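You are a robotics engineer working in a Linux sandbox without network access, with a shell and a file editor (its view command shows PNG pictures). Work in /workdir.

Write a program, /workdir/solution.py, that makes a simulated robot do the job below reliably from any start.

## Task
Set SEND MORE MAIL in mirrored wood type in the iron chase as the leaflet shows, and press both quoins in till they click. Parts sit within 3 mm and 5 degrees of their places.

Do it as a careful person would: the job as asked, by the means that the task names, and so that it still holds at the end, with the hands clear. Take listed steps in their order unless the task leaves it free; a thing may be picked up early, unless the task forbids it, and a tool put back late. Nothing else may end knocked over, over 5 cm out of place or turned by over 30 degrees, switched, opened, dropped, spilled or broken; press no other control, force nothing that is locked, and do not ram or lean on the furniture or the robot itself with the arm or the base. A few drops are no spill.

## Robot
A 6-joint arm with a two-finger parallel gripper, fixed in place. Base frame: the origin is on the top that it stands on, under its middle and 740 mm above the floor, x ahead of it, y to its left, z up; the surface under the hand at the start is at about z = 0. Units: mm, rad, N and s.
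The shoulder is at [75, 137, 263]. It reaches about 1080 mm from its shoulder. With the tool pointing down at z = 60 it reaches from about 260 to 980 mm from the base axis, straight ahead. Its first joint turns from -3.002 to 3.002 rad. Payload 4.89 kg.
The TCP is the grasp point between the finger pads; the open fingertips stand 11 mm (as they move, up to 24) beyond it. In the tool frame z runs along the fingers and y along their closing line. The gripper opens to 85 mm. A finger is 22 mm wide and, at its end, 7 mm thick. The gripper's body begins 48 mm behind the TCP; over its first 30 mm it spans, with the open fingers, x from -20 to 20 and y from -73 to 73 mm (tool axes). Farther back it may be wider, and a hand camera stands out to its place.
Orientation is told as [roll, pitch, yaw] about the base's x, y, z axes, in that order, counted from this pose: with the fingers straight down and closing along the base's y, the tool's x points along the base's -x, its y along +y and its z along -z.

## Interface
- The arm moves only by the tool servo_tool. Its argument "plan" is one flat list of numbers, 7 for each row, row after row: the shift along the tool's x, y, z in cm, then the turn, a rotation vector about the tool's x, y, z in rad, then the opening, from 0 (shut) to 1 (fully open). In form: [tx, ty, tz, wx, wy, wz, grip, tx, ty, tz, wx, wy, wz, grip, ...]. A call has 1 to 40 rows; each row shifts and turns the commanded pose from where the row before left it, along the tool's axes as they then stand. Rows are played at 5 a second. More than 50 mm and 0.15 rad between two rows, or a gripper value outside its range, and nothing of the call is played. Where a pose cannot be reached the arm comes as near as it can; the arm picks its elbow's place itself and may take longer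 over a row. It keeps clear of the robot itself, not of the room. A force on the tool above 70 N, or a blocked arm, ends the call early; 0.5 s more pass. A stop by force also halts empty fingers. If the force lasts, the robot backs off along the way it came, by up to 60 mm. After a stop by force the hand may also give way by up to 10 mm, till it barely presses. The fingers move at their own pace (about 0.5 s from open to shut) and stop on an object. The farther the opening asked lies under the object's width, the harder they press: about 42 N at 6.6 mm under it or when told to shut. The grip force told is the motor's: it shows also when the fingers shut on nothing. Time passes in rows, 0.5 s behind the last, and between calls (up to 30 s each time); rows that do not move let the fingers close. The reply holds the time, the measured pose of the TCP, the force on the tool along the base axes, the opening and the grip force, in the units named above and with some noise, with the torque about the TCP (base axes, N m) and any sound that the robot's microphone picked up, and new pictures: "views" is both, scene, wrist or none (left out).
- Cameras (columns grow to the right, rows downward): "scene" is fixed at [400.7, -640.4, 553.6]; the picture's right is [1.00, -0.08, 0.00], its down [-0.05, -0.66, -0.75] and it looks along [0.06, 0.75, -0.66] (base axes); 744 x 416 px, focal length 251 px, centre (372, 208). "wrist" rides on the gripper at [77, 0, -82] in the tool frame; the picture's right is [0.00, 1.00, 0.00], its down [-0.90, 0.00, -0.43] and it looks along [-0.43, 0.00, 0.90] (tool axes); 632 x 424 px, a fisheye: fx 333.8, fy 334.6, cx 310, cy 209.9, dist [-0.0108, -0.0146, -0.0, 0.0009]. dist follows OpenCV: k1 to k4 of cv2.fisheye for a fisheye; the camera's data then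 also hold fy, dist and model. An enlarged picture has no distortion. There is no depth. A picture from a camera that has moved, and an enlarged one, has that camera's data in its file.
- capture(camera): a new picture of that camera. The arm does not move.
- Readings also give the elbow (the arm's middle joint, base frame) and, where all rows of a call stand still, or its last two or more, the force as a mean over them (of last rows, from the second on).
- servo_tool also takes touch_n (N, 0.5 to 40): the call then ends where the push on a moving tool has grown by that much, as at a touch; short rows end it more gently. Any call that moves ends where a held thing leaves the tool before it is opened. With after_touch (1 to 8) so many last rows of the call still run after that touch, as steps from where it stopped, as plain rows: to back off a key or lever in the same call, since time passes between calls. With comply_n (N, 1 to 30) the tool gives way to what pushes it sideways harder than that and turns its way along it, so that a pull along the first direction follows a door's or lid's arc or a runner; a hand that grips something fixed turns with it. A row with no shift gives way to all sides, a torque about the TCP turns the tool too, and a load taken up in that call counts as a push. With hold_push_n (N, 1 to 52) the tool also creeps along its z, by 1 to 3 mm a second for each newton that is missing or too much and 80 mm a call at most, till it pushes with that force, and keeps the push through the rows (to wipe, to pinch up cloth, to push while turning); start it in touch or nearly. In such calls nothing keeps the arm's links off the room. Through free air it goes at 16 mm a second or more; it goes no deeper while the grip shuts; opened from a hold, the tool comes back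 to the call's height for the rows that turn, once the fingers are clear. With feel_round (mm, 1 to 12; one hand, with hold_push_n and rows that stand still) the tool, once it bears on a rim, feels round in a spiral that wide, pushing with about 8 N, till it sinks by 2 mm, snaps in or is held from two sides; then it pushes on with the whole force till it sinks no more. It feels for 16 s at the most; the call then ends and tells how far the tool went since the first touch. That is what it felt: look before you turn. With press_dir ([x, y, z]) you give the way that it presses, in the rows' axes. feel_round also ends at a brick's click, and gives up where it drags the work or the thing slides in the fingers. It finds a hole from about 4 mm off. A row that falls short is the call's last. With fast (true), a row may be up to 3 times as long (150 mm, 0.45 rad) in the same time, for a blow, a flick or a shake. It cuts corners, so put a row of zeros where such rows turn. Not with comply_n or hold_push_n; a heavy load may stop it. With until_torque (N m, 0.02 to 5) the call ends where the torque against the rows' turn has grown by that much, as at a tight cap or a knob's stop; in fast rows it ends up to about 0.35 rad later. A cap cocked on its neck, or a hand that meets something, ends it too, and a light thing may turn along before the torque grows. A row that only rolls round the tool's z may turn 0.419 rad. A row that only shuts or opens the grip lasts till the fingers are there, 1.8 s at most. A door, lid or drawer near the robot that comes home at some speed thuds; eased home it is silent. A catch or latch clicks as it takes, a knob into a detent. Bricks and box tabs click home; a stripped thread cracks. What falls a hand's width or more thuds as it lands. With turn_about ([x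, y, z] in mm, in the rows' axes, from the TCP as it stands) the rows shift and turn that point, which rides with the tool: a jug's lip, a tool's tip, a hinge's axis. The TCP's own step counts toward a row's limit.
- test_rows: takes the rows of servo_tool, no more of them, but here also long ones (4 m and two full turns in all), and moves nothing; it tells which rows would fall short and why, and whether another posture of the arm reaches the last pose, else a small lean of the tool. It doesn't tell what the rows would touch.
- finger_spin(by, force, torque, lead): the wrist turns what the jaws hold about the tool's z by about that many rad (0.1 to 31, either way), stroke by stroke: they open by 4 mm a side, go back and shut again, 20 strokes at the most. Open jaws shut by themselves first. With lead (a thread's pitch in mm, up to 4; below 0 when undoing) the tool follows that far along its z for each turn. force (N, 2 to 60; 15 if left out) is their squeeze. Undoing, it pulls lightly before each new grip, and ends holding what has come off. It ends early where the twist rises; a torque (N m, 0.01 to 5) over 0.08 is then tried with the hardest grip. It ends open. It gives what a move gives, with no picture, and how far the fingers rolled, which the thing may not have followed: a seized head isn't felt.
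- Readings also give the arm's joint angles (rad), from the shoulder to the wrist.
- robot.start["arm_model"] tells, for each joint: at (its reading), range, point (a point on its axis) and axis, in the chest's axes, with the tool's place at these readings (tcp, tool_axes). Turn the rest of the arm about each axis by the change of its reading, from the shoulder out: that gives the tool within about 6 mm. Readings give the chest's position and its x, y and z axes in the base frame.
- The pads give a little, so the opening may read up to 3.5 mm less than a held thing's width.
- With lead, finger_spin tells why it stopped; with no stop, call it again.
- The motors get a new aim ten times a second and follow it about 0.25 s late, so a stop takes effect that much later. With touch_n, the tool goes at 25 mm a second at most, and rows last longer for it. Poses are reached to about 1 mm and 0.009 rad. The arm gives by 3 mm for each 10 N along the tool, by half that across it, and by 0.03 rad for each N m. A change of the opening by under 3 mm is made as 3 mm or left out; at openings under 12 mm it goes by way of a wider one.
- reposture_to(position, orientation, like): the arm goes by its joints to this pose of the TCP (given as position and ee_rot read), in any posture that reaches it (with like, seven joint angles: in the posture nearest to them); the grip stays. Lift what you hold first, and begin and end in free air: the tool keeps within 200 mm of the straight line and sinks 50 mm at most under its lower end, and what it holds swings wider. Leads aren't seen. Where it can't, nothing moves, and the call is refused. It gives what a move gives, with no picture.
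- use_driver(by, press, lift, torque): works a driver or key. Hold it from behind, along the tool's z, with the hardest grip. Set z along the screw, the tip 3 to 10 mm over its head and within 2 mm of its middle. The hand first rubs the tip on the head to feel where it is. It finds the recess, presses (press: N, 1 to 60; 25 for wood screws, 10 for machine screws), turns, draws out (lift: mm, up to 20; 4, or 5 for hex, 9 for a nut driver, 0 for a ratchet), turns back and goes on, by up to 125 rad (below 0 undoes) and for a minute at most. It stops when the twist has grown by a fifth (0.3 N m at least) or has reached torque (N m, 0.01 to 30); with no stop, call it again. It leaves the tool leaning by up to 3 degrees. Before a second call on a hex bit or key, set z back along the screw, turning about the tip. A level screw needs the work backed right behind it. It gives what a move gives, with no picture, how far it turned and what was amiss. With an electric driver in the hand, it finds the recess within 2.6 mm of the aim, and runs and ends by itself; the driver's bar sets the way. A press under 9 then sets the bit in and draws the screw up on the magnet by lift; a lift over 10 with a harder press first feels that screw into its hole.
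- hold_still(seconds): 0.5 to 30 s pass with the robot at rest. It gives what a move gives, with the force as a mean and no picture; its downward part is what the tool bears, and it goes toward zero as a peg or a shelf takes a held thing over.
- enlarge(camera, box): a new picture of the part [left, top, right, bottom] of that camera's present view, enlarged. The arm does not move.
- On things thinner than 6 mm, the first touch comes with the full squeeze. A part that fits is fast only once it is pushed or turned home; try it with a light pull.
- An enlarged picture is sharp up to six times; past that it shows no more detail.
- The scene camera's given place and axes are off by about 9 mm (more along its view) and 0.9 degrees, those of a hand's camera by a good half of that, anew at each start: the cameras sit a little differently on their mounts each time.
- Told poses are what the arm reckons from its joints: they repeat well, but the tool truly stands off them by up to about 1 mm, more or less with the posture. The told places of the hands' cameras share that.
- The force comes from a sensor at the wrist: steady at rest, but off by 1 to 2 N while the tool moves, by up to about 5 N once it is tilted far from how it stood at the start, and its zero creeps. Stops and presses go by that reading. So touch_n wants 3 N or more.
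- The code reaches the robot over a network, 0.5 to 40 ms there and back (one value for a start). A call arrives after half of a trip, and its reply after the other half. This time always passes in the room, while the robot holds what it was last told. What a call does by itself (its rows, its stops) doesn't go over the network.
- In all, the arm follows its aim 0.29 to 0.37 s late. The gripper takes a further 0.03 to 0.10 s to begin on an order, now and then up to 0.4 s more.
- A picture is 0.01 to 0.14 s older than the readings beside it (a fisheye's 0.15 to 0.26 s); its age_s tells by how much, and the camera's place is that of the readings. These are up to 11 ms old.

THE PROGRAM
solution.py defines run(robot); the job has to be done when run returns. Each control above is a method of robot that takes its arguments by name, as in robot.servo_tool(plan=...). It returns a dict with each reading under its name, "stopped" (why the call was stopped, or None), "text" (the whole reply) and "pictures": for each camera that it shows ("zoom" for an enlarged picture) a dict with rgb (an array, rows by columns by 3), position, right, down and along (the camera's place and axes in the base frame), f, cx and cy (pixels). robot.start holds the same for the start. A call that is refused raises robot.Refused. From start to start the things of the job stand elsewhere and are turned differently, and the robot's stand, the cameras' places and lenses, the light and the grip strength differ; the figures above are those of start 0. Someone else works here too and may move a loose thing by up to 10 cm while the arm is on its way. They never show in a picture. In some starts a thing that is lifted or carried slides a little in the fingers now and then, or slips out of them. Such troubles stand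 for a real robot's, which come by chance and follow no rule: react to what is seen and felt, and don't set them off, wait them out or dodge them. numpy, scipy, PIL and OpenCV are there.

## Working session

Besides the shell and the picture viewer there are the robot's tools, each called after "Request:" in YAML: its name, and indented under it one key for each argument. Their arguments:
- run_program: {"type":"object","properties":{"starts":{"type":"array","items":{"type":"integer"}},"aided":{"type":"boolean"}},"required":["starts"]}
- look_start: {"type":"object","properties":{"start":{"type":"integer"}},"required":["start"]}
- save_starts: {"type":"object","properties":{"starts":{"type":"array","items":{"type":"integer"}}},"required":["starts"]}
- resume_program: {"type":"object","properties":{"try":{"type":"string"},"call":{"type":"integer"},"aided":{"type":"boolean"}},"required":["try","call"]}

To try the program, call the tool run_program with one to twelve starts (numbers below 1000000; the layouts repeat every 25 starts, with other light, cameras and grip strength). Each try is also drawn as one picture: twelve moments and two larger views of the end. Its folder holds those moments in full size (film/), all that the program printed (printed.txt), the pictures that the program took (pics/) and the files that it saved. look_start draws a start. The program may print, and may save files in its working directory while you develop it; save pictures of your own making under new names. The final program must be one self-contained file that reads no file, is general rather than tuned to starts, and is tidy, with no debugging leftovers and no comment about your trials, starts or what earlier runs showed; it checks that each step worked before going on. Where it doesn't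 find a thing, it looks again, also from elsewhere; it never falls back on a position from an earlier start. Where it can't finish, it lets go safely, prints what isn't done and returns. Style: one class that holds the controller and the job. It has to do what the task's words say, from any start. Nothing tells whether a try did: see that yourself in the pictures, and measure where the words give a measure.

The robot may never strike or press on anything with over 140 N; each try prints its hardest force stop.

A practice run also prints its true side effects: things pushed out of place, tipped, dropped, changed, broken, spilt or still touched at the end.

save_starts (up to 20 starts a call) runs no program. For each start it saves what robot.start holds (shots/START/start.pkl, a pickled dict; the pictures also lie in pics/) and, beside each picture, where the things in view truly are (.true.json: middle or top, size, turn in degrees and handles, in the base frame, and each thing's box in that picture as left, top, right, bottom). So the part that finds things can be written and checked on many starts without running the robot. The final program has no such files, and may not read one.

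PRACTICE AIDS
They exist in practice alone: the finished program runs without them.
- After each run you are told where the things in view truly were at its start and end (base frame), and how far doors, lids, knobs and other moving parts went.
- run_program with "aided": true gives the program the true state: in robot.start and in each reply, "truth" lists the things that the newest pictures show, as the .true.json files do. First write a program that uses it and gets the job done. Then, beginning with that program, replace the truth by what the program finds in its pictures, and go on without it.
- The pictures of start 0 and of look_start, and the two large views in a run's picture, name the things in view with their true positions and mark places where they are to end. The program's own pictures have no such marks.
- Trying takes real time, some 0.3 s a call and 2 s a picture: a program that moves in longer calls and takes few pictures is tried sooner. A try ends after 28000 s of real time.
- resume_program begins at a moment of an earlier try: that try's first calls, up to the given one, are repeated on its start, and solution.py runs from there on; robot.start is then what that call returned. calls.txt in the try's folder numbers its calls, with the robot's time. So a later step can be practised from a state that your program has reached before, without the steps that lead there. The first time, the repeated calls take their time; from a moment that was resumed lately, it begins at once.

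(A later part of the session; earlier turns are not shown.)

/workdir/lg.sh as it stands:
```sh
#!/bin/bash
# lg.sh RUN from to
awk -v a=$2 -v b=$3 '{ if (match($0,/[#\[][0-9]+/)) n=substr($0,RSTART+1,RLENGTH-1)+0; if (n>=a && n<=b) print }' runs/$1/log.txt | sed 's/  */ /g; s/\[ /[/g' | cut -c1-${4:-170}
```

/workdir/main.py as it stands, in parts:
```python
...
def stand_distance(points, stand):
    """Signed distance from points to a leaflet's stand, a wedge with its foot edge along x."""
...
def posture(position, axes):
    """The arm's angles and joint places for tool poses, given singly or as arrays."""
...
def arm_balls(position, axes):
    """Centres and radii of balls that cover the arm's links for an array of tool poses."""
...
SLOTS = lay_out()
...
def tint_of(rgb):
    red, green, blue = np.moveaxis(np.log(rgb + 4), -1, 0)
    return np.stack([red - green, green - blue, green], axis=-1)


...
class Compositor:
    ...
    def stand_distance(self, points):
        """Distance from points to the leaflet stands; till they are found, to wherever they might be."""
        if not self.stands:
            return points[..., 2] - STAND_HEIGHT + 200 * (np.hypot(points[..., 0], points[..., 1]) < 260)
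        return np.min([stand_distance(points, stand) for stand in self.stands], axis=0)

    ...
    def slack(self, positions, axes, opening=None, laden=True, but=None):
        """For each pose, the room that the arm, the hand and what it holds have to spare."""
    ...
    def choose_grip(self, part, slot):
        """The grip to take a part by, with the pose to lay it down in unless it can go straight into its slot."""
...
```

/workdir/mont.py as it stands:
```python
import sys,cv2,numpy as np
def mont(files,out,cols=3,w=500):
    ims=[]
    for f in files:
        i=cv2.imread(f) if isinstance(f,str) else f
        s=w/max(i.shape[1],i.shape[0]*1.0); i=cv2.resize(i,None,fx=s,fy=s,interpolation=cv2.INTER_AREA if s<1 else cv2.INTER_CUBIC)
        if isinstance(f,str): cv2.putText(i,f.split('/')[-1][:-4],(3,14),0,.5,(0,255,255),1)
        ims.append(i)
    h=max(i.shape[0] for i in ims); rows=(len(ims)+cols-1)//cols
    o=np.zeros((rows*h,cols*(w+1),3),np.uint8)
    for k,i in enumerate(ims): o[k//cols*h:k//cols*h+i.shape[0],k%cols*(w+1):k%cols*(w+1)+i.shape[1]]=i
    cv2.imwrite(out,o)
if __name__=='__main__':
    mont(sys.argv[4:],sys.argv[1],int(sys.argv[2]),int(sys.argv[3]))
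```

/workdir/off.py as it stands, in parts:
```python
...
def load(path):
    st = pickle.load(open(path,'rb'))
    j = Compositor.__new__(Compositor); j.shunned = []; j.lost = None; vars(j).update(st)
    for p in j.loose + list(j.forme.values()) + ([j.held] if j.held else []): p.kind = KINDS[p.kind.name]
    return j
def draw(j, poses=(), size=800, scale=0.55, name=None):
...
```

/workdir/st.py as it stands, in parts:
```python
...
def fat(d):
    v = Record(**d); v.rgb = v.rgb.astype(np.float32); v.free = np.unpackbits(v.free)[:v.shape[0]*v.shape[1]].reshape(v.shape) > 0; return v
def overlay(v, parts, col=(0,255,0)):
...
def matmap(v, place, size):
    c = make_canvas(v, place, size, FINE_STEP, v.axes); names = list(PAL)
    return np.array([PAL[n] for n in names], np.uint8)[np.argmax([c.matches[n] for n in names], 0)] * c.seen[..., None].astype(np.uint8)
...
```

Request:
run_program:
  starts: [3,4]
  aided: true

```text
start 3: the program ran to its end; ended at 2588 s after 1566 calls; force stops 0; side effects: none; picture: runs/025_start3/film.png
truly, at the start (base frame, mm): side furniture strip middle [879.0, 20.0, 8.0], turned -43.0 degrees; letter s block middle [300.0, -261.0, 12.0], turned -9.0 degrees; letter e block middle [457.0, -469.0, 12.0], turned 103.0 degrees; letter n block middle [482.0, -152.0, 12.0], turned 73.0 degrees; letter d block middle [681.0, -491.0, 12.0], turned -111.0 degrees; thin reglet strip middle [965.0, -43.0, 4.0], turned -29.0 degrees; letter m block middle [637.0, -418.0, 12.0], turned 156.0 degrees; letter o block middle [466.0, -316.0, 12.0], turned 3.0 degrees; letter r block middle [789.0, -319.0, 12.0], turned -151.0 degrees; letter e block middle [567.0, -205.0, 12.0], turned 171.0 degrees; thin reglet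 strip middle [1078.0, 66.0, 4.0], turned -15.0 degrees; letter m block middle [412.0, -268.0, 12.0], turned -138.0 degrees; letter a block middle [578.0, -320.0, 12.0], turned -132.0 degrees; letter i block middle [638.0, -230.0, 12.0], turned -168.0 degrees; letter l block middle [559.0, -133.0, 12.0], turned 151.0 degrees; blank spacer middle [800.0, 291.0, 8.0], turned 53.0 degrees
truly, at the end (base frame, mm): side furniture strip middle [636.0, -109.0, 14.0], turned 45.0 degrees; letter s block middle [678.0, 4.0, 18.0], turned 45.0 degrees; letter e block middle [651.0, -94.0, 18.0], turned 45.0 degrees; letter n block middle [640.0, -33.0, 18.0], turned 45.0 degrees; letter d block middle [618.0, -56.0, 18.0], turned 45.0 degrees; thin reglet strip middle [701.0, -80.0, 14.0], turned -135.0 degrees; letter m block middle [747.0, -70.0, 18.0], turned 45.0 degrees; letter o block middle [688.0, -57.0, 18.0], turned 45.0 degrees; letter r block middle [669.0, -76.0, 18.0], turned 45.0 degrees; letter e block middle [660.0, -14.0, 18.0], turned 45.0 degrees; thin reglet strip middle [665.0, -44.0, 14.0], turned 45.0 degrees; letter m block middle [711.0, -34.0, 18.0], turned 45.0 degrees; letter a block middle [724.0, -93.0, 18.0], turned 45.0 degrees; letter i block middle [708.0, -108.0, 18.0], turned -135.0 degrees; letter l block middle [696.0, -121.0, 18.0], turned 45.0 degrees; blank spacer middle [683.0, -133.0, 14.0], turned 45.0 degrees
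619 the foot strip does not sit in its slot
650 the foot strip can be neither gripped nor slid
691 the foot strip can be neither gripped nor slid
734 the foot strip can be neither gripped nor slid
839 the foot strip can be neither gripped nor slid
990 the foot strip can be neither gripped nor slid
1019 the foot strip can be neither gripped nor slid
1118 the foot strip can be neither gripped nor slid
1119 the foot strip can be neither gripped nor slid
1148 the foot strip can be neither gripped nor slid
1191 the foot strip can be neither gripped nor slid
Not done: row 1 steps farther than a row can; nothing moved.
Not set: foot strip, quoin, quoin. Quoins pressed home: 0 of 2.
side>M 156.6,-30.7,-88 | s>S -0.8,-0.8,-0 | e>E -0.7,-0.5,-0 | n>N -0.3,-0.1,-0 | d>D -0.7,-0.7,-0 | thin>regl -0.5,-0.7,180 tilt180 | m>M -0.4,-0.9,-0 | o>O -0.9,-0.5,-0 | r>R -0.3,-0.5,-0 | e>E -0.8,-0.8,-0 | thin>regl -0.5,-0.3,-0 | m>M -0.4,-0.5,-0 | a>A -0.4,-0.9,-0 | i>I -0.1,-0.9,180 | l>L -1.0,-0.9,-0 | blan>spac -0.7,-5.8,-0

start 4: the program ran to its end; ended at 1732 s after 1070 calls; force stops 0; side effects: none; picture: runs/025_start4/film.png
truly, at the start (base frame, mm): side furniture strip middle [394.0, -118.0, 8.0], turned -86.0 degrees; letter s block middle [438.0, -805.0, 12.0], turned 7.0 degrees; letter e block middle [458.0, -643.0, 12.0], turned -160.0 degrees; letter n block middle [516.0, -906.0, 12.0], turned -69.0 degrees; letter d block middle [110.0, -810.0, 12.0], turned 59.0 degrees; thin reglet strip middle [644.0, -250.0, 4.0], turned 76.0 degrees; letter m block middle [306.0, -612.0, 12.0], turned 145.0 degrees; letter o block middle [278.0, -720.0, 12.0], turned -56.0 degrees; letter r block middle [449.0, -889.0, 12.0], turned 170.0 degrees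; letter e block middle [355.0, -925.0, 12.0], turned -174.0 degrees; thin reglet strip middle [363.0, -350.0, 4.0], turned -21.0 degrees; letter m block middle [392.0, -679.0, 12.0], turned -168.0 degrees; letter a block middle [353.0, -747.0, 12.0], turned -80.0 degrees; letter i block middle [514.0, -744.0, 12.0], turned 80.0 degrees; letter l block middle [539.0, -512.0, 12.0], turned 52.0 degrees; blank spacer middle [419.0, -258.0, 8.0], turned -115.0 degrees
truly, at the end (base frame, mm): side furniture strip middle [327.0, -527.0, 14.0], turned -90.0 degrees; letter s block middle [276.0, -417.0, 18.0], turned 90.0 degrees; letter e block middle [276.0, -443.0, 18.0], turned 90.0 degrees; letter n block middle [276.0, -471.0, 18.0], turned -90.0 degrees; letter d block middle [276.0, -502.0, 18.0], turned 90.0 degrees; thin reglet strip middle [302.0, -461.0, 14.0], turned -90.0 degrees; letter m block middle [327.0, -421.0, 18.0], turned 90.0 degrees; letter o block middle [327.0, -453.0, 18.0], turned -90.0 degrees; letter r block middle [327.0, -481.0, 18.0], turned 90.0 degrees; letter e block middle [327.0, -506.0, 18.0], turned 90.0 degrees; thin reglet strip middle [352.0, -461.0, 14.0], turned 90.0 degrees; letter m block middle [377.0, -421.0, 18.0], turned 90.0 degrees; letter a block middle [377.0, -454.0, 18.0], turned 90.0 degrees; letter i block middle [377.0, -475.0, 18.0], turned 90.0 degrees; letter l block middle [377.0, -493.0, 18.0], turned 90.0 degrees; blank spacer middle [377.0, -511.0, 14.0], turned -90.0 degrees
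650 the foot strip does not sit in its slot
678 the foot strip can be neither gripped nor slid
713 the foot strip can be neither gripped nor slid
783 the foot strip can be neither gripped nor slid
858 the foot strip can be neither gripped nor slid
932 the foot strip can be neither gripped nor slid
968 the foot strip can be neither gripped nor slid
992 the foot strip can be neither gripped nor slid
993 the foot strip can be neither gripped nor slid
Not done: row 1 steps farther than a row can; nothing moved.
Not set: foot strip, quoin, quoin. Quoins pressed home: 0 of 2.
side>M 303.1,-16.8,-176 | s>S 0.0,0.1,0 | e>E -0.5,0.1,0 | n>N -0.5,0.1,-180 | d>D 0.0,0.1,0 | thin>regl -0.5,-0.6,-180 tilt180 | m>M 0.0,-0.4,0 | o>O 0.0,-0.4,-180 | r>R -0.5,-0.4,0 | e>E -0.5,-0.4,0 | thin>regl -0.4,-0.1,0 | m>M 0.1,-0.9,0 | a>A -0.4,-0.9,0 | i>I 0.1,-0.9,0 | l>L -0.4,-0.9,0 | blan>spac -0.4,-4.9,-180
```

```bash
cd /workdir; grep -n "FILL 1[4-7]" runs/025_start3/log.txt | head -4; ./lg.sh 025_start3 515 655 125 | grep -v -E "rows2 |check [0-9] |check 1[0-2]" | head -150
```

```text
616:[492] FILL 14 spacer
678:[530] FILL 15 side strip
704:[551] FILL 16 foot strip
789:[620] FILL 16 foot strip
 #515 enlarge
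[515] INSPECT spacer off [0.1 1.6 0. ] yaw 0.0 q 0.87
 #516 t870 rows6 [-40.3 -61.9 60.7] F [0.1, 0.4, -0.1] op 0.0 35.3 
 #517 t871 rows5 T [-40.4 -62.1 45.8] F [0.1, 0.2, 1.7] op 0.0 35.9 ['stopped in row 5: the force on the tool changed by as m
 #518 t872 rows1 [-40.4 -61.5 61. ] F [0.0, 0.3, -0.8] op 0.0 35.6 
[518] short 0.0
 #519 t874 rows6 [-95.4 -31.7 80.2] F [0.5, 0.4, -0.2] op 0.0 35.0 
 #520 enlarge
[520] INSPECT spacer off [0.4 3. 0. ] yaw 0.0 q 0.88
[520] DRAG [-49.1 -30.3 47.1] [3.5 0. 0. ] [-24.7 -14.3 -0.2 113.9]
 #521 t876 rows7 [-49.1 -30.2 83.6] F [0.3, 0.2, -0.1] op 0.0 35.8 
 #522 t878 rows6 T [-49.1 -30.2 54.1] F [-0.1, 0.6, 0.5] op 0.0 35.3 
 #523 t880 rows6 T [-49.1 -30.2 47.1] F [0.1, 0.2, 1.5] op 0.0 35.1 ['stopped in row 6: the force on the tool changed by as m
 #524 t881 rows1 [-49.1 -30.2 47.1] F [-0.5, 0.6, 3.4] op 0.0 35.5 
 #525 t882 rows1 T [-45.7 -30.9 47.3] F [-1.2, -0.9, 2.9] op 0.0 34.9 
 #527 t886 rows13 [-58.3 -25.6 190.6] F [0.9, 0.7, -0.8] op 0.0 35.4 
 #528 enlarge
 #529 t889 rows7 [-46.2 20.4 132.2] F [0.3, 0.4, -0.4] op 0.0 35.2 
 #530 enlarge
[530] INSPECT reglet off [-0. 0.8 0. ] yaw -0.6 q 0.7
[530] check 13 L [-0. -0.8] 0.8
[530] check 14 spacer [0.4 2.2] 0.85
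[530] FILL 15 side strip
[530] grip side strip at [206.8 -62.9 8. ] up [0. 0. 1.] yaw 92.2 q 0.84 (array([-9.6, 0. , 0. , 123.2]), 0.0, np.float64(31.
 #531 t892 rows12 [179.8 -64.8 89.1] F [0.1, 0.7, -0.3] op 30.8 0.2 
 #532 enlarge
[532] note side strip at [206.8 -62.9 8. ] up [0. 0. 1.] yaw 92.5 q 0.94
 #533 t894 rows1 [179.1 -64.5 61.4] F [-0.2, 0.0, 0.4] op 30.8 0.1 
 #534 t896 rows6 T [179.3 -64.9 34.7] F [0.0, -0.1, 0.1] op 30.8 0.1 
 #535 t897 rows1 [179.3 -64.9 34.6] F [0.1, 0.1, 0.4] op 17.2 34.8 
 #537 t899 rows3 [179.3 -64.6 70.1] F [0.0, 0.4, -1.1] op 17.2 34.9 
 #538 t903 rows17 [-56.5 -18.1 75.5] F [0.4, 0.2, -0.3] op 16.8 34.5 
 #539 t904 rows1 [-56.5 -18.2 71.6] F [0.4, 0.0, -0.5] op 16.8 34.8 
 #540 t905 rows1 [-56.3 -18.2 65.4] F [0.6, 0.1, -0.2] op 16.8 34.8 
 #541 t908 rows10 T [-56.8 -18.7 46.6] F [0.2, 0.6, -0.4] op 16.8 35.1 
 #542 t909 rows1 [-56.7 -18.6 46.5] F [0.2, 0.6, 0.1] op 20.8 0.0 
 #545 t916 rows17 [-53.2 -72. 60.6] F [-0.2, 0.4, 0.1] op 0.0 35.0 
 #546 t918 rows5 T [-53. -72.1 41.8] F [-0.5, 0.2, 0.2] op 0.0 35.4 
 #547 t920 rows10 T [-53.5 -59.4 42.2] F [1.4, -0.7, -0.1] op 0.0 35.0 ['stopped in row 10: the force on the tool changed by 
 #548 t921 rows1 [-53.3 -61.9 42. ] F [0.2, 0.3, -0.3] op 0.0 35.1 
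 #549 t922 rows1 [-53.2 -61.7 61.2] F [0.4, -0.1, -1.0] op 0.0 35.9 
[549] short -0.1
 #550 t924 rows8 [-111.8 18.4 138.9] F [0.7, 0.2, 0.2] op 0.0 36.1 
 #551 enlarge
[551] INSPECT side strip off [0.4 -0.2 0. ] yaw 0.2 q 0.98
[551] FILL 16 foot strip
[551] grip foot strip at [468.1 140.3 8. ] up [0. 0. 1.] yaw -36.8 q 0.82 (array([13.9, 0. , 0. , 5.6]), np.float64(0.0), np.
 #552 t931 rows27 [455.7 149.6 79.9] F [0.2, 0.3, -0.3] op 30.8 0.0 
 #553 enlarge
[553] note foot strip at [469.4 138.3 8. ] up [0. 0. 1.] yaw -36.8 q 0.95
 #554 t932 rows1 [456.7 146.9 54. ] F [0.2, 0.1, 0.2] op 30.8 0.1 ['the upper arm leant on something, up to 19 N']
 #555 t934 rows6 T [457.1 145.2 32.4] F [0.3, 0.2, 0.1] op 30.8 0.1 ['the upper arm leant on something, up to 67 N', 'hardest
 #556 t935 rows1 [457.2 146.4 31.9] F [0.6, 0.0, 0.2] op 17.2 35.3 ['the upper arm leant on something, up to 67 N', 'hardest 
 #558 t937 rows3 [456.5 148.2 61.3] F [0.1, 0.1, -0.8] op 16.8 35.3 ['the upper arm leant on something, up to 65 N', 'hardest
 #559 t942 rows22 [-210.5 -34.3 61.2] F [-0.3, 0.1, -0.4] op 16.8 34.7 ['the upper arm leant on something, up to 12 N', 'hard
 #560 t944 rows6 T [-210. -36. 35.4] F [0.4, 0.1, -0.1] op 16.8 35.4 ['hardest press of base, trunk or arm so far: 67 N']
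 #561 t946 rows6 T [-210.1 -36.2 32.7] F [0.0, 0.9, 0.8] op 16.8 35.5 ['hardest press of base, trunk or arm so far: 67 N', 's
 #562 t947 rows1 [-210.2 -36.2 32.7] F [-0.5, 0.8, 0.3] op 30.8 0.1 ['hardest press of base, trunk or arm so far: 67 N']
[563] note foot strip at [-210.2 -50.3 8. ] up [0. -0. 1.] yaw -90.2 q 0.00
 #564 t949 rows4 [-210. -36.1 87.6] F [-0.2, 0.5, -0.3] op 30.8 0.1 ['hardest press of base, trunk or arm so far: 67 N']
[564] grip foot strip at [-210.2 -50.3 8. ] up [0. -0. 1.] yaw -90.2 q 0.00 (array([-40.5, 0. , -0. , 4.7]), 0.0, np.float64(
 #565 t951 rows5 [-210.3 -50.9 89.8] F [0.2, 0.4, 0.2] op 30.8 0.1 ['hardest press of base, trunk or arm so far: 67 N']
 #566 enlarge
[566] note foot strip at [-209.9 -49.1 8. ] up [0. -0. 1.] yaw -90.2 q 0.96
 #567 t952 rows1 [-210.2 -49.2 62.1] F [-0.3, -0.4, 0.1] op 30.8 0.1 ['hardest press of base, trunk or arm so far: 67 N']
 #568 t954 rows6 T [-210.4 -49.2 35.2] F [-0.1, -0.3, 0.4] op 30.8 0.1 ['hardest press of base, trunk or arm so far: 67 N']
 #569 t955 rows1 [-210.4 -49.1 35.2] F [-0.2, -0.1, 0.1] op 16.8 35.3 ['hardest press of base, trunk or arm so far: 67 N']
 #571 t957 rows3 [-209.6 -49.5 71.2] F [0.3, 0.0, -0.3] op 16.8 35.2 ['hardest press of base, trunk or arm so far: 67 N']
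 #572 t962 rows18 [-0.5 -70.6 76. ] F [0.1, -0.3, -0.3] op 16.8 35.1 ['hardest press of base, trunk or arm so far: 67 N']
 #573 t963 rows1 [-0.5 -70.9 71.9] F [0.1, 0.0, -0.8] op 16.8 35.2 ['hardest press of base, trunk or arm so far: 67 N']
 #574 t964 rows1 [0.2 -69.9 61.5] F [0.0, 0.3, 0.3] op 16.8 35.2 ['hardest press of base, trunk or arm so far: 67 N']
 #575 t965 rows7 T [0.1 -71. 55.5] F [0.9, 0.8, -0.9] op 16.8 35.4 ['hardest press of base, trunk or arm so far: 67 N', 'stop
 #576 t966 rows1 [-0. -70.9 64. ] F [0.2, 0.2, -0.8] op 16.8 35.5 ['hardest press of base, trunk or arm so far: 67 N']
 #577 t967 rows1 [-0.9 -70.1 73.2] F [0.3, 0.1, -0.8] op 16.8 35.5 ['hardest press of base, trunk or arm so far: 67 N']
 #578 t968 rows1 [-0.8 -70.1 62. ] F [0.2, -0.2, -0.2] op 16.8 36.0 ['hardest press of base, trunk or arm so far: 67 N']
 #579 t969 rows7 T [-0.7 -70.7 56.8] F [0.3, 0.0, -0.3] op 16.8 35.6 ['hardest press of base, trunk or arm so far: 67 N', 'st
 #580 t970 rows1 [-0.8 -70.4 65.1] F [0.0, 0.2, -0.3] op 16.8 35.8 ['hardest press of base, trunk or arm so far: 67 N']
 #581 t971 rows1 [1.3 -70.9 72.6] F [-0.3, 0.0, -0.9] op 16.8 35.1 ['hardest press of base, trunk or arm so far: 67 N']
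 #582 t972 rows1 [1.1 -70.8 61.4] F [0.2, 0.2, -0.7] op 16.8 35.6 ['hardest press of base, trunk or arm so far: 67 N']
 #583 t974 rows7 T [1.5 -71.1 47.8] F [0.0, 0.3, 1.3] op 16.8 35.2 ['hardest press of base, trunk or arm so far: 67 N']
 #584 t975 rows1 [1.4 -71. 47.8] F [-0.3, 0.2, 0.3] op 20.8 0.0 ['hardest press of base, trunk or arm so far: 67 N']
 #587 t980 rows5 [0.9 -105.7 59.8] F [-0.2, 0.0, -0.1] op 36.0 0.0 ['hardest press of base, trunk or arm so far: 67 N']
 #588 t981 rows5 T [1.2 -105.6 40.6] F [0.0, 0.3, -0.4] op 36.0 0.0 ['hardest press of base, trunk or arm so far: 67 N']
 #589 t984 rows9 T [1.3 -89.8 40.7] F [1.7, -1.9, -0.4] op 36.0 0.0 ['hardest press of base, trunk or arm so far: 67 N']
 #590 t985 rows1 [1.5 -91.7 40.6] F [1.1, -1.6, -0.7] op 36.0 0.1 ['hardest press of base, trunk or arm so far: 67 N']
 #591 t986 rows1 [1.3 -91.7 59.9] F [-0.3, 0.4, -0.6] op 36.0 0.0 ['hardest press of base, trunk or arm so far: 67 N']
[591] short 0.0
 #592 t988 rows7 [55.2 -61.5 132. ] F [-0.4, -0.6, -0.1] op 36.0 0.0 ['hardest press of base, trunk or arm so far: 67 N']
 #593 enlarge
[593] INSPECT foot strip off [0.8 -9.3 0. ] yaw -0.3 q 0.99
 #594 t990 rows7 [1. -106.8 59.7] F [-0.2, -0.5, 0.8] op 36.0 0.1 ['hardest press of base, trunk or arm so far: 67 N']
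 #595 t992 rows5 T [0.4 -106.3 40.1] F [0.1, 0.1, -0.4] op 36.0 0.0 ['hardest press of base, trunk or arm so far: 67 N']
 #596 t994 rows9 T [0.6 -90. 40.3] F [1.7, -2.0, -0.6] op 36.0 0.1 ['hardest press of base, trunk or arm so far: 67 N']
 #597 t995 rows1 [0.7 -92.1 40.1] F [1.0, -2.0, -0.4] op 36.0 0.1 ['hardest press of base, trunk or arm so far: 67 N']
 #598 t996 rows1 [0.7 -91.8 59.7] F [0.0, 0.1, -0.5] op 36.0 0.1 ['hardest press of base, trunk or arm so far: 67 N']
[598] short 0.0
 #599 t998 rows7 [55. -61.7 132.4] F [0.0, -0.4, 0.1] op 36.0 0.1 ['hardest press of base, trunk or arm so far: 67 N']
 #600 enlarge
[600] INSPECT foot strip off [0.7 -10.4 0. ] yaw -0.7 q 0.99
 #601 t1000 rows7 [0.8 -105.9 59.6] F [0.1, 0.4, -0.1] op 36.0 0.1 ['hardest press of base, trunk or arm so far: 67 N']
 #602 t1002 rows5 T [0.8 -105.8 40.5] F [0.0, -0.1, -0.3] op 36.0 0.1 ['hardest press of base, trunk or arm so far: 67 N']
 #603 t1004 rows9 T [0.6 -90.3 40.5] F [1.3, -2.1, -0.3] op 36.0 0.0 ['hardest press of base, trunk or arm so far: 67 N']
 #604 t1006 rows1 [0.9 -91.9 40.2] F [0.7, -1.8, 0.0] op 36.0 0.0 ['hardest press of base, trunk or arm so far: 67 N']
 #605 t1006 rows1 [0.8 -91.7 60.1] F [0.2, 0.1, -0.4] op 36.0 0.1 ['hardest press of base, trunk or arm so far: 67 N']
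[605] short 0.0
 #606 t1008 rows7 [55.6 -61. 131.9] F [0.1, -0.6, -0.4] op 36.0 0.2 ['hardest press of base, trunk or arm so far: 67 N']
 #607 enlarge
[607] INSPECT foot strip off [0. -9.5 0. ] yaw -1.4 q 0.98
 #608 t1011 rows7 [0.2 -105. 59.8] F [-0.2, 0.0, -0.1] op 36.0 0.0 ['hardest press of base, trunk or arm so far: 67 N']
 #609 t1012 rows5 T [-0.3 -105.4 40.6] F [-0.1, -0.1, 0.3] op 36.0 0.0 ['hardest press of base, trunk or arm so far: 67 N']
 #610 t1015 rows9 T [-0. -89.7 40.9] F [1.1, -2.3, -0.1] op 36.0 0.1 ['hardest press of base, trunk or arm so far: 67 N']
 #611 t1016 rows1 [0.1 -91.9 40.6] F [1.2, -1.9, -0.4] op 36.0 0.1 ['hardest press of base, trunk or arm so far: 67 N']
 #612 t1017 rows1 [-0.2 -91.5 59.5] F [-0.3, -0.1, -0.1] op 36.0 0.0 ['hardest press of base, trunk or arm so far: 67 N']
[612] short 0.0
 #613 t1019 rows7 [54.9 -61.3 131.9] F [0.0, 0.0, -0.3] op 36.0 0.0 ['hardest press of base, trunk or arm so far: 67 N']
 #614 enlarge
[614] INSPECT foot strip off [-0.8 -11.2 0. ] yaw -1.3 q 0.99
 #615 t1021 rows7 [-0.7 -106. 59.9] F [-0.4, -0.1, 0.0] op 36.0 0.1 ['hardest press of base, trunk or arm so far: 67 N']
 #616 t1023 rows5 T [-0.7 -106.1 40.5] F [-0.1, -0.3, 0.0] op 36.0 0.1 ['hardest press of base, trunk or arm so far: 67 N']
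 #617 t1025 rows9 T [-0.9 -89.9 40.6] F [1.1, -2.4, -0.2] op 36.0 0.1 ['hardest press of base, trunk or arm so far: 67 N']
 #618 t1026 rows1 [-1. -91.8 40.7] F [1.0, -1.9, -0.5] op 36.0 0.0 ['hardest press of base, trunk or arm so far: 67 N']
 #619 t1027 rows1 [-0.9 -91.9 59.6] F [0.1, 0.0, -0.1] op 36.0 0.0 ['hardest press of base, trunk or arm so far: 67 N']
[619] short 0.0
[619] TROUBLE the foot strip does not sit in its slot
 #620 t1028 rows3 [-0.9 -92.2 59.7] F [-0.2, -0.1, -0.2] op 36.0 0.0 ['hardest press of base, trunk or arm so far: 67 N']
[620] FILL 16 foot strip
 #621 t1032 rows17 [66.7 -63.3 342.9] F [-0.5, -0.5, 0.0] op 85.2 0.1 ['hardest press of base, trunk or arm so far: 67 N']
 #622 capture
 #623 enlarge
 #624 enlarge
 #625 enlarge
 #626 t1038 rows12 [-226.4 -145.1 343.2] F [-0.1, 0.6, 0.0] op 85.2 0.2 ['hardest press of base, trunk or arm so far: 67 N']
 #627 capture
 #628 enlarge
 #629 enlarge
 #630 t1043 rows18 [274. -144.2 338.2] F [-0.7, -0.5, -0.1] op 85.2 0.1 ['hardest press of base, trunk or arm so far: 67 N']
 #631 capture
 #632 enlarge
 #633 enlarge
 #634 enlarge
 #635 enlarge
 #636 t1052 rows25 [474.7 179.9 166.9] F [0.0, -0.3, 0.0] op 85.2 0.1 ['hardest press of base, trunk or arm so far: 67 N']
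 #637 enlarge
 #638 t1056 rows11 [519.6 267.4 162.5] F [-0.7, -0.1, -0.5] op 85.2 0.0 ['hardest press of base, trunk or arm so far: 67 N']
 #639 enlarge
 #640 t1059 rows13 [499. 285. 148.3] F [-0.2, -0.6, 0.2] op 85.2 0.0 ['hardest press of base, trunk or arm so far: 67 N']
 #641 enlarge
[641] STUDY foot strip at [540. 194.9 8.5] up [0. 1. 0.] yaw 56.9 q 0.45 -> None None None
 #642 t1063 rows14 [430. 304.3 335.9] F [0.1, 0.4, -0.4] op 85.2 0.1 ['hardest press of base, trunk or arm so far: 67 N']
 #643 capture
```

```bash
cd /workdir
python3 - <<'EOF'
from st import *
import glob
ims=[]
for g in ['runs/025_start3/d0593_insp.pkl']+sorted(glob.glob('runs/025_start4/d06[12]*_insp.pkl'))[:1]:
    d=pickle.load(open(g,'rb')); v=fat(d['view']); p=d['part']; print(g,p.kind.name)
    t = tint_of(cv2.GaussianBlur(v.rgb,(0,0),1.5)) - v.tint
    ims+=[np.clip(overlay(v,[]).astype(float)*1.6,0,255).astype(np.uint8), matmap(v,p.centre,170), np.clip(128+t[...,::-1]*[100,600,600],0,255).astype(np.uint8)]
mont(ims,'v/a.png',3,480)
EOF
tail -5 runs/025_start3/log.txt | cut -c1-200; grep -c leant runs/025_start4/log.txt; grep -E "DRAG|STUDY" runs/025_start3/log.txt | cut -c1-170 | head
```

```text
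runs/025_start3/d0593_insp.pkl foot strip
runs/025_start4/d0624_insp.pkl foot strip
   #1562 t2585 rows19  [ 56.6 520.8 482. ] F [-0.5, 0.0, 1.7] op 44.8 0.0 ['hardest press of base, trunk or arm so far: 67 N']
   #1563 capture
[1563] STAND True [  0.1 558.9   0.3] -> [  0.1 556.9   0.3] -179.6 room -15.0
   #1564 t2586 rows3  [ 56.6 520.8 482. ] F [-0.7, -0.2, 1.6] op 44.8 0.1 ['hardest press of base, trunk or arm so far: 67 N']
   #1565 t2588 rows5  [ 56.6 520.8 482. ] F [-0.5, 0.0, 1.6] op 44.8 0.0 ['hardest press of base, trunk or arm so far: 67 N']
4
[181] DRAG [-33.   68.7  53.4] [3.5 0.  0. ] [ -19.6    0.     0.  -137.5]
[333] DRAG [-34.7  18.2  53.4] [3.5 0.  0. ] [-21.8   0.    0.   22.9]
[520] DRAG [-49.1 -30.3  47.1] [3.5 0.  0. ] [-24.7 -14.3  -0.2 113.9]
[641] STUDY foot strip at [540.  194.9   8.5] up [0. 1. 0.] yaw 56.9 q 0.45 -> None None None
[650] STUDY foot strip at [-10.9 -81.8  14. ] up [0. 0. 1.] yaw -0.2 q 0.60 -> foot strip at [  0.2 -72.7  14. ] up [0. 0. 1.] yaw -0.9 q 0.87 False TRUE letter i  [ -5.9
[691] STUDY foot strip at [  1.7 -68.9  14. ] up [0. 0. 1.] yaw 0.2 q 0.89 -> foot strip at [  0.4 -73.1  14.5] up [ 0.  1. -0.] yaw -0.8 q 0.88 False TRUE letter i  [ -5
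[734] STUDY foot strip at [  2.  -68.7  14. ] up [0. 0. 1.] yaw -0.2 q 0.88 -> foot strip at [  0.4 -73.5  14.5] up [-0.  1. -0.] yaw -0.8 q 0.88 False TRUE letter i  [ -
[758] STUDY foot strip at [-215.8  266.9    8. ] up [0. 0. 1.] yaw 90.2 q 0.28 -> None None None
[818] STUDY foot strip at [  1.8 -69.6  14. ] up [0. 0. 1.] yaw -1.3 q 0.89 -> foot strip at [  0.7 -74.   14.5] up [-0.  1. -0.] yaw -0.4 q 0.87 False TRUE letter i  [ -
[818] DRAG [  0.7 -74.   47.4] [ 0. 12.  0.] [-22.1   0.    0.  -68.8]
```

View /workdir/v/a.png

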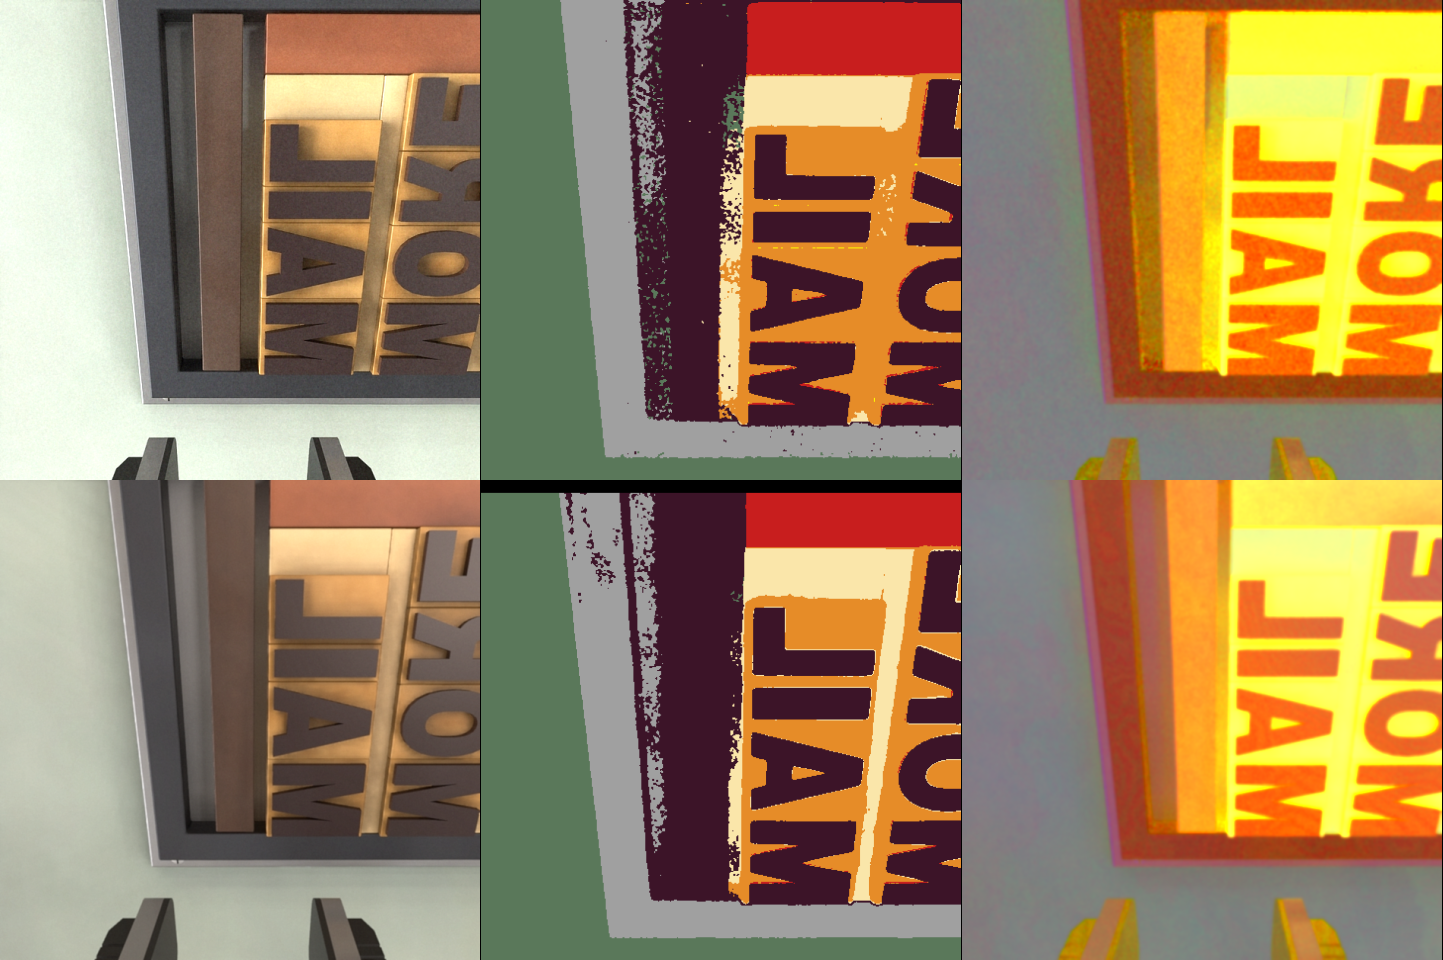

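```bash
cd /workdir; ./lg.sh 025_start3 818 840 100 | grep -v -E "enlarge|capture" | head -24; grep leant runs/025_start4/log.txt | cut -c1-200; grep -n -A12 "FILL 16" runs/025_start4/log.txt | head -1; ./lg.sh 025_start4 606 624 100; python3 - <<'EOF'
from off import *
j=load('runs/025_start3/state_s16.pkl'); p=[p for p in j.loose if p.kind.name=='foot strip'][0]
g=j.choose_grip(p,SLOTS[16]); c,r,w=arm_balls(g.position[None],g.axes[None]); d=j.stand_distance(c[0])-r
print(g.position, posture(g.position,g.axes).elbow, d[:16], j.slack(g.position[None],g.axes[None],31))
k=d.argmin(); print(k,[ (c[0,k]-s.centre)@s.axes for s in j.stands])
cv2.imwrite('v/a.png',draw(j,[(g.position,g.axes)],size=700))
EOF
```

```text
[818] STUDY foot strip at [1.8 -69.6 14. ] up [0. 0. 1.] yaw -1.3 q 0.89 -> foot strip at [0.7 -74. 
[818] note foot strip at [0.7 -74. 14.5] up [-0. 1. -0.] yaw -0.4 q 0.87
[818] grip foot strip at [0.7 -74. 14.5] up [-0. 1. -0.] yaw -0.4 q 0.87 None 0.7s
[818] DRAG [0.7 -74. 47.4] [0. 12. 0.] [-22.1 0. 0. -68.8]
 #819 t1349 rows10 [-0. -73.7 83.3] F [-0.2, 0.0, -0.3] op 0.0 28.4 ['hardest press of base, trunk o
 #820 t1351 rows6 T [0.2 -73.3 54.5] F [-0.2, -0.2, 0.4] op 0.0 28.3 ['hardest press of base, trunk 
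 #821 t1353 rows6 T [0.3 -73.5 46. ] F [-0.4, 0.2, 0.7] op 0.0 28.3 ['hardest press of base, trunk o
 #822 t1354 rows1 [0.2 -73.6 46. ] F [-1.1, 0.0, 2.9] op 0.0 33.5 ['hardest press of base, trunk or 
 #823 t1355 rows4 T [0.4 -62.4 46.1] F [3.6, -2.8, 1.8] op 0.0 28.4 ['hardest press of base, trunk o
 #824 t1356 rows2 [0.6 -61. 95.8] F [-0.1, 0.1, 0.4] op 0.0 28.9 ['hardest press of base, trunk or a
[824] note foot strip at [0.7 -62. 14.5] up [-0. 1. -0.] yaw -0.4 q 0.87
[825] note foot strip at [1.1 -64.4 14.5] up [-0. 1. -0.] yaw -1.8 q 0.64
[825] grip foot strip at [1.1 -64.4 14.5] up [-0. 1. -0.] yaw -1.8 q 0.64 None 0.8s
[825] DRAG [1.1 -64.4 47.4] [-0. -12. 0.] [-21.8 0. 0. -68.8]
 #826 t1359 rows5 [1. -63.9 83. ] F [-0.1, 0.5, 0.2] op 0.0 28.6 ['hardest press of base, trunk or a
 #827 t1361 rows6 T [1.1 -64. 54.9] F [-0.3, 0.5, 0.6] op 0.0 28.1 ['hardest press of base, trunk or
 #828 t1363 rows6 T [1.1 -64.4 46. ] F [-0.8, 0.7, 1.1] op 0.0 28.2 ['hardest press of base, trunk o
 #829 t1364 rows1 [1.1 -64.4 46. ] F [-1.4, 0.7, 2.9] op 0.0 28.0 ['hardest press of base, trunk or 
 #830 t1365 rows4 T [1.1 -75.8 46.1] F [-1.6, 0.9, 2.8] op 0.0 34.3 ['hardest press of base, trunk o
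 #831 t1366 rows2 [1.1 -75.5 95.3] F [0.2, 0.7, 0.0] op 0.0 28.2 ['hardest press of base, trunk or a
[831] note foot strip at [1.1 -76.4 14.5] up [-0. 1. -0.] yaw -1.8 q 0.64
[832] note foot strip at [-0. -78.4 14.5] up [-0. 1. -0.] yaw -7.4 q 0.64
[832] grip foot strip at [-0. -78.4 14.5] up [-0. 1. -0.] yaw -7.4 q 0.64 None 0.8s
[832] DRAG [-0. -78.4 47.4] [0. 12. 0.] [-22.3 0. 0. -68.8]
   #163 t262 rows6 T [-358.4  245.8   36.8] F [-0.5, 0.5, 0.7] op 56.4 0.1 ['the forearm leant on something, up to 14 N']
   #164 t263 rows1  [-358.4  244.7   37. ] F [0.2, -0.2, 3.9] op 42.0 49.1 ['the forearm leant on something, up to 12 N']
   #165 t264 rows2  [-358.4  244.8   37. ] F [0.4, 0.2, 3.7] op 42.0 48.8 ['the forearm leant on something, up to 8 N']
   #166 t266 rows3  [-357.8  245.6   70.5] F [-0.1, 0.5, -0.2] op 42.0 48.9 ['the forearm leant on something, up to 12 N']
771:[603] FILL 16 foot strip
 #606 t991 rows1 [86.6 -222.2 61.4] F [-0.5, 0.8, 0.7] op 30.8 0.0 
 #607 t993 rows6 T [86.3 -222.4 35.2] F [0.0, 0.3, 1.0] op 30.8 0.0 
 #608 t994 rows1 [86.3 -222.4 35.2] F [-0.3, 0.2, 0.8] op 16.8 39.1 
 #609 t995 rows2 [86.3 -222.4 35.2] F [-0.3, 0.5, 1.1] op 16.8 39.5 
 #610 t996 rows3 [86.6 -222.2 70.5] F [0.2, 0.2, -0.3] op 16.8 39.5 
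 #611 t999 rows9 [-0.5 -70.4 76.1] F [0.3, 0.2, 0.1] op 16.8 39.1 
 #612 t1000 rows1 [-0.5 -70.5 72. ] F [-0.1, 0.3, 0.4] op 16.8 39.1 
 #613 t1001 rows1 [-0.7 -70.5 61.4] F [-0.1, 0.4, 0.6] op 16.8 39.1 
 #614 t1003 rows7 T [-0.5 -70.5 47.8] F [0.0, 0.3, 1.5] op 16.8 39.6 
 #615 t1004 rows1 [-0.6 -70.7 49.2] F [0.2, 1.1, 6.4] op 20.8 0.0 
 #616 t1005 rows2 [-0.6 -70.6 49.2] F [0.1, 1.1, 6.0] op 20.8 0.1 
 #617 t1006 rows2 [-0.4 -70.7 61.4] F [-0.4, 0.9, -0.2] op 20.8 0.0 
 #618 t1008 rows5 [-0. -105.6 59.1] F [-0.2, 0.3, 0.4] op 36.0 0.0 
 #619 t1010 rows5 T [-0.3 -105.7 40.5] F [-0.1, 0.4, 0.7] op 36.0 0.2 
 #620 t1012 rows9 T [0.3 -89.5 40.1] F [2.9, -0.9, -0.8] op 36.0 0.1 
 #621 t1013 rows1 [-0. -91.6 40.3] F [2.0, 0.8, -0.1] op 36.0 0.1 
 #622 t1014 rows1 [-0.1 -91.8 60.1] F [0.1, 0.5, 0.2] op 36.0 0.1 
[622] short 0.0
 #623 t1016 rows7 [55.2 -61.8 132.2] F [0.1, 0.4, 0.7] op 36.0 0.1 
 #624 enlarge
[624] INSPECT foot strip off [1. -6.3 0. ] yaw -0.3 q 0.98Traceback (most recent call last):
  File "<stdin>", line 2, in <module>
IndexError: list index out of range
```

```bash
cd /workdir && ls && wc -l src/*.py
```

```text
build.sh
data
dd.py
dv.py
ed.py
fit0.py
he0.npy
lg.sh
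lib0.py
lib1.py
main.py
mont.py
off.py
pics
q.py
rs.sh
runs
sd.py
shots
solution.py
src
src_ctx3
st.py
start0
t1.py
t10.py
t11.py
t12.py
t13.py
t14.py
t15.py
t2.py
t3.py
t4.py
t5.py
t6.py
t7.py
t8.py
t9.py
tails
v
    45 src/00_head.py
    31 src/05_kit.py
   153 src/10_math.py
   207 src/20_vision_math.py
   321 src/25_parts.py
   167 src/30_class.py
   393 src/40_survey.py
   229 src/50_handle.py
   285 src/60_set.py
     4 src/99_tail.py
  1835 total
```

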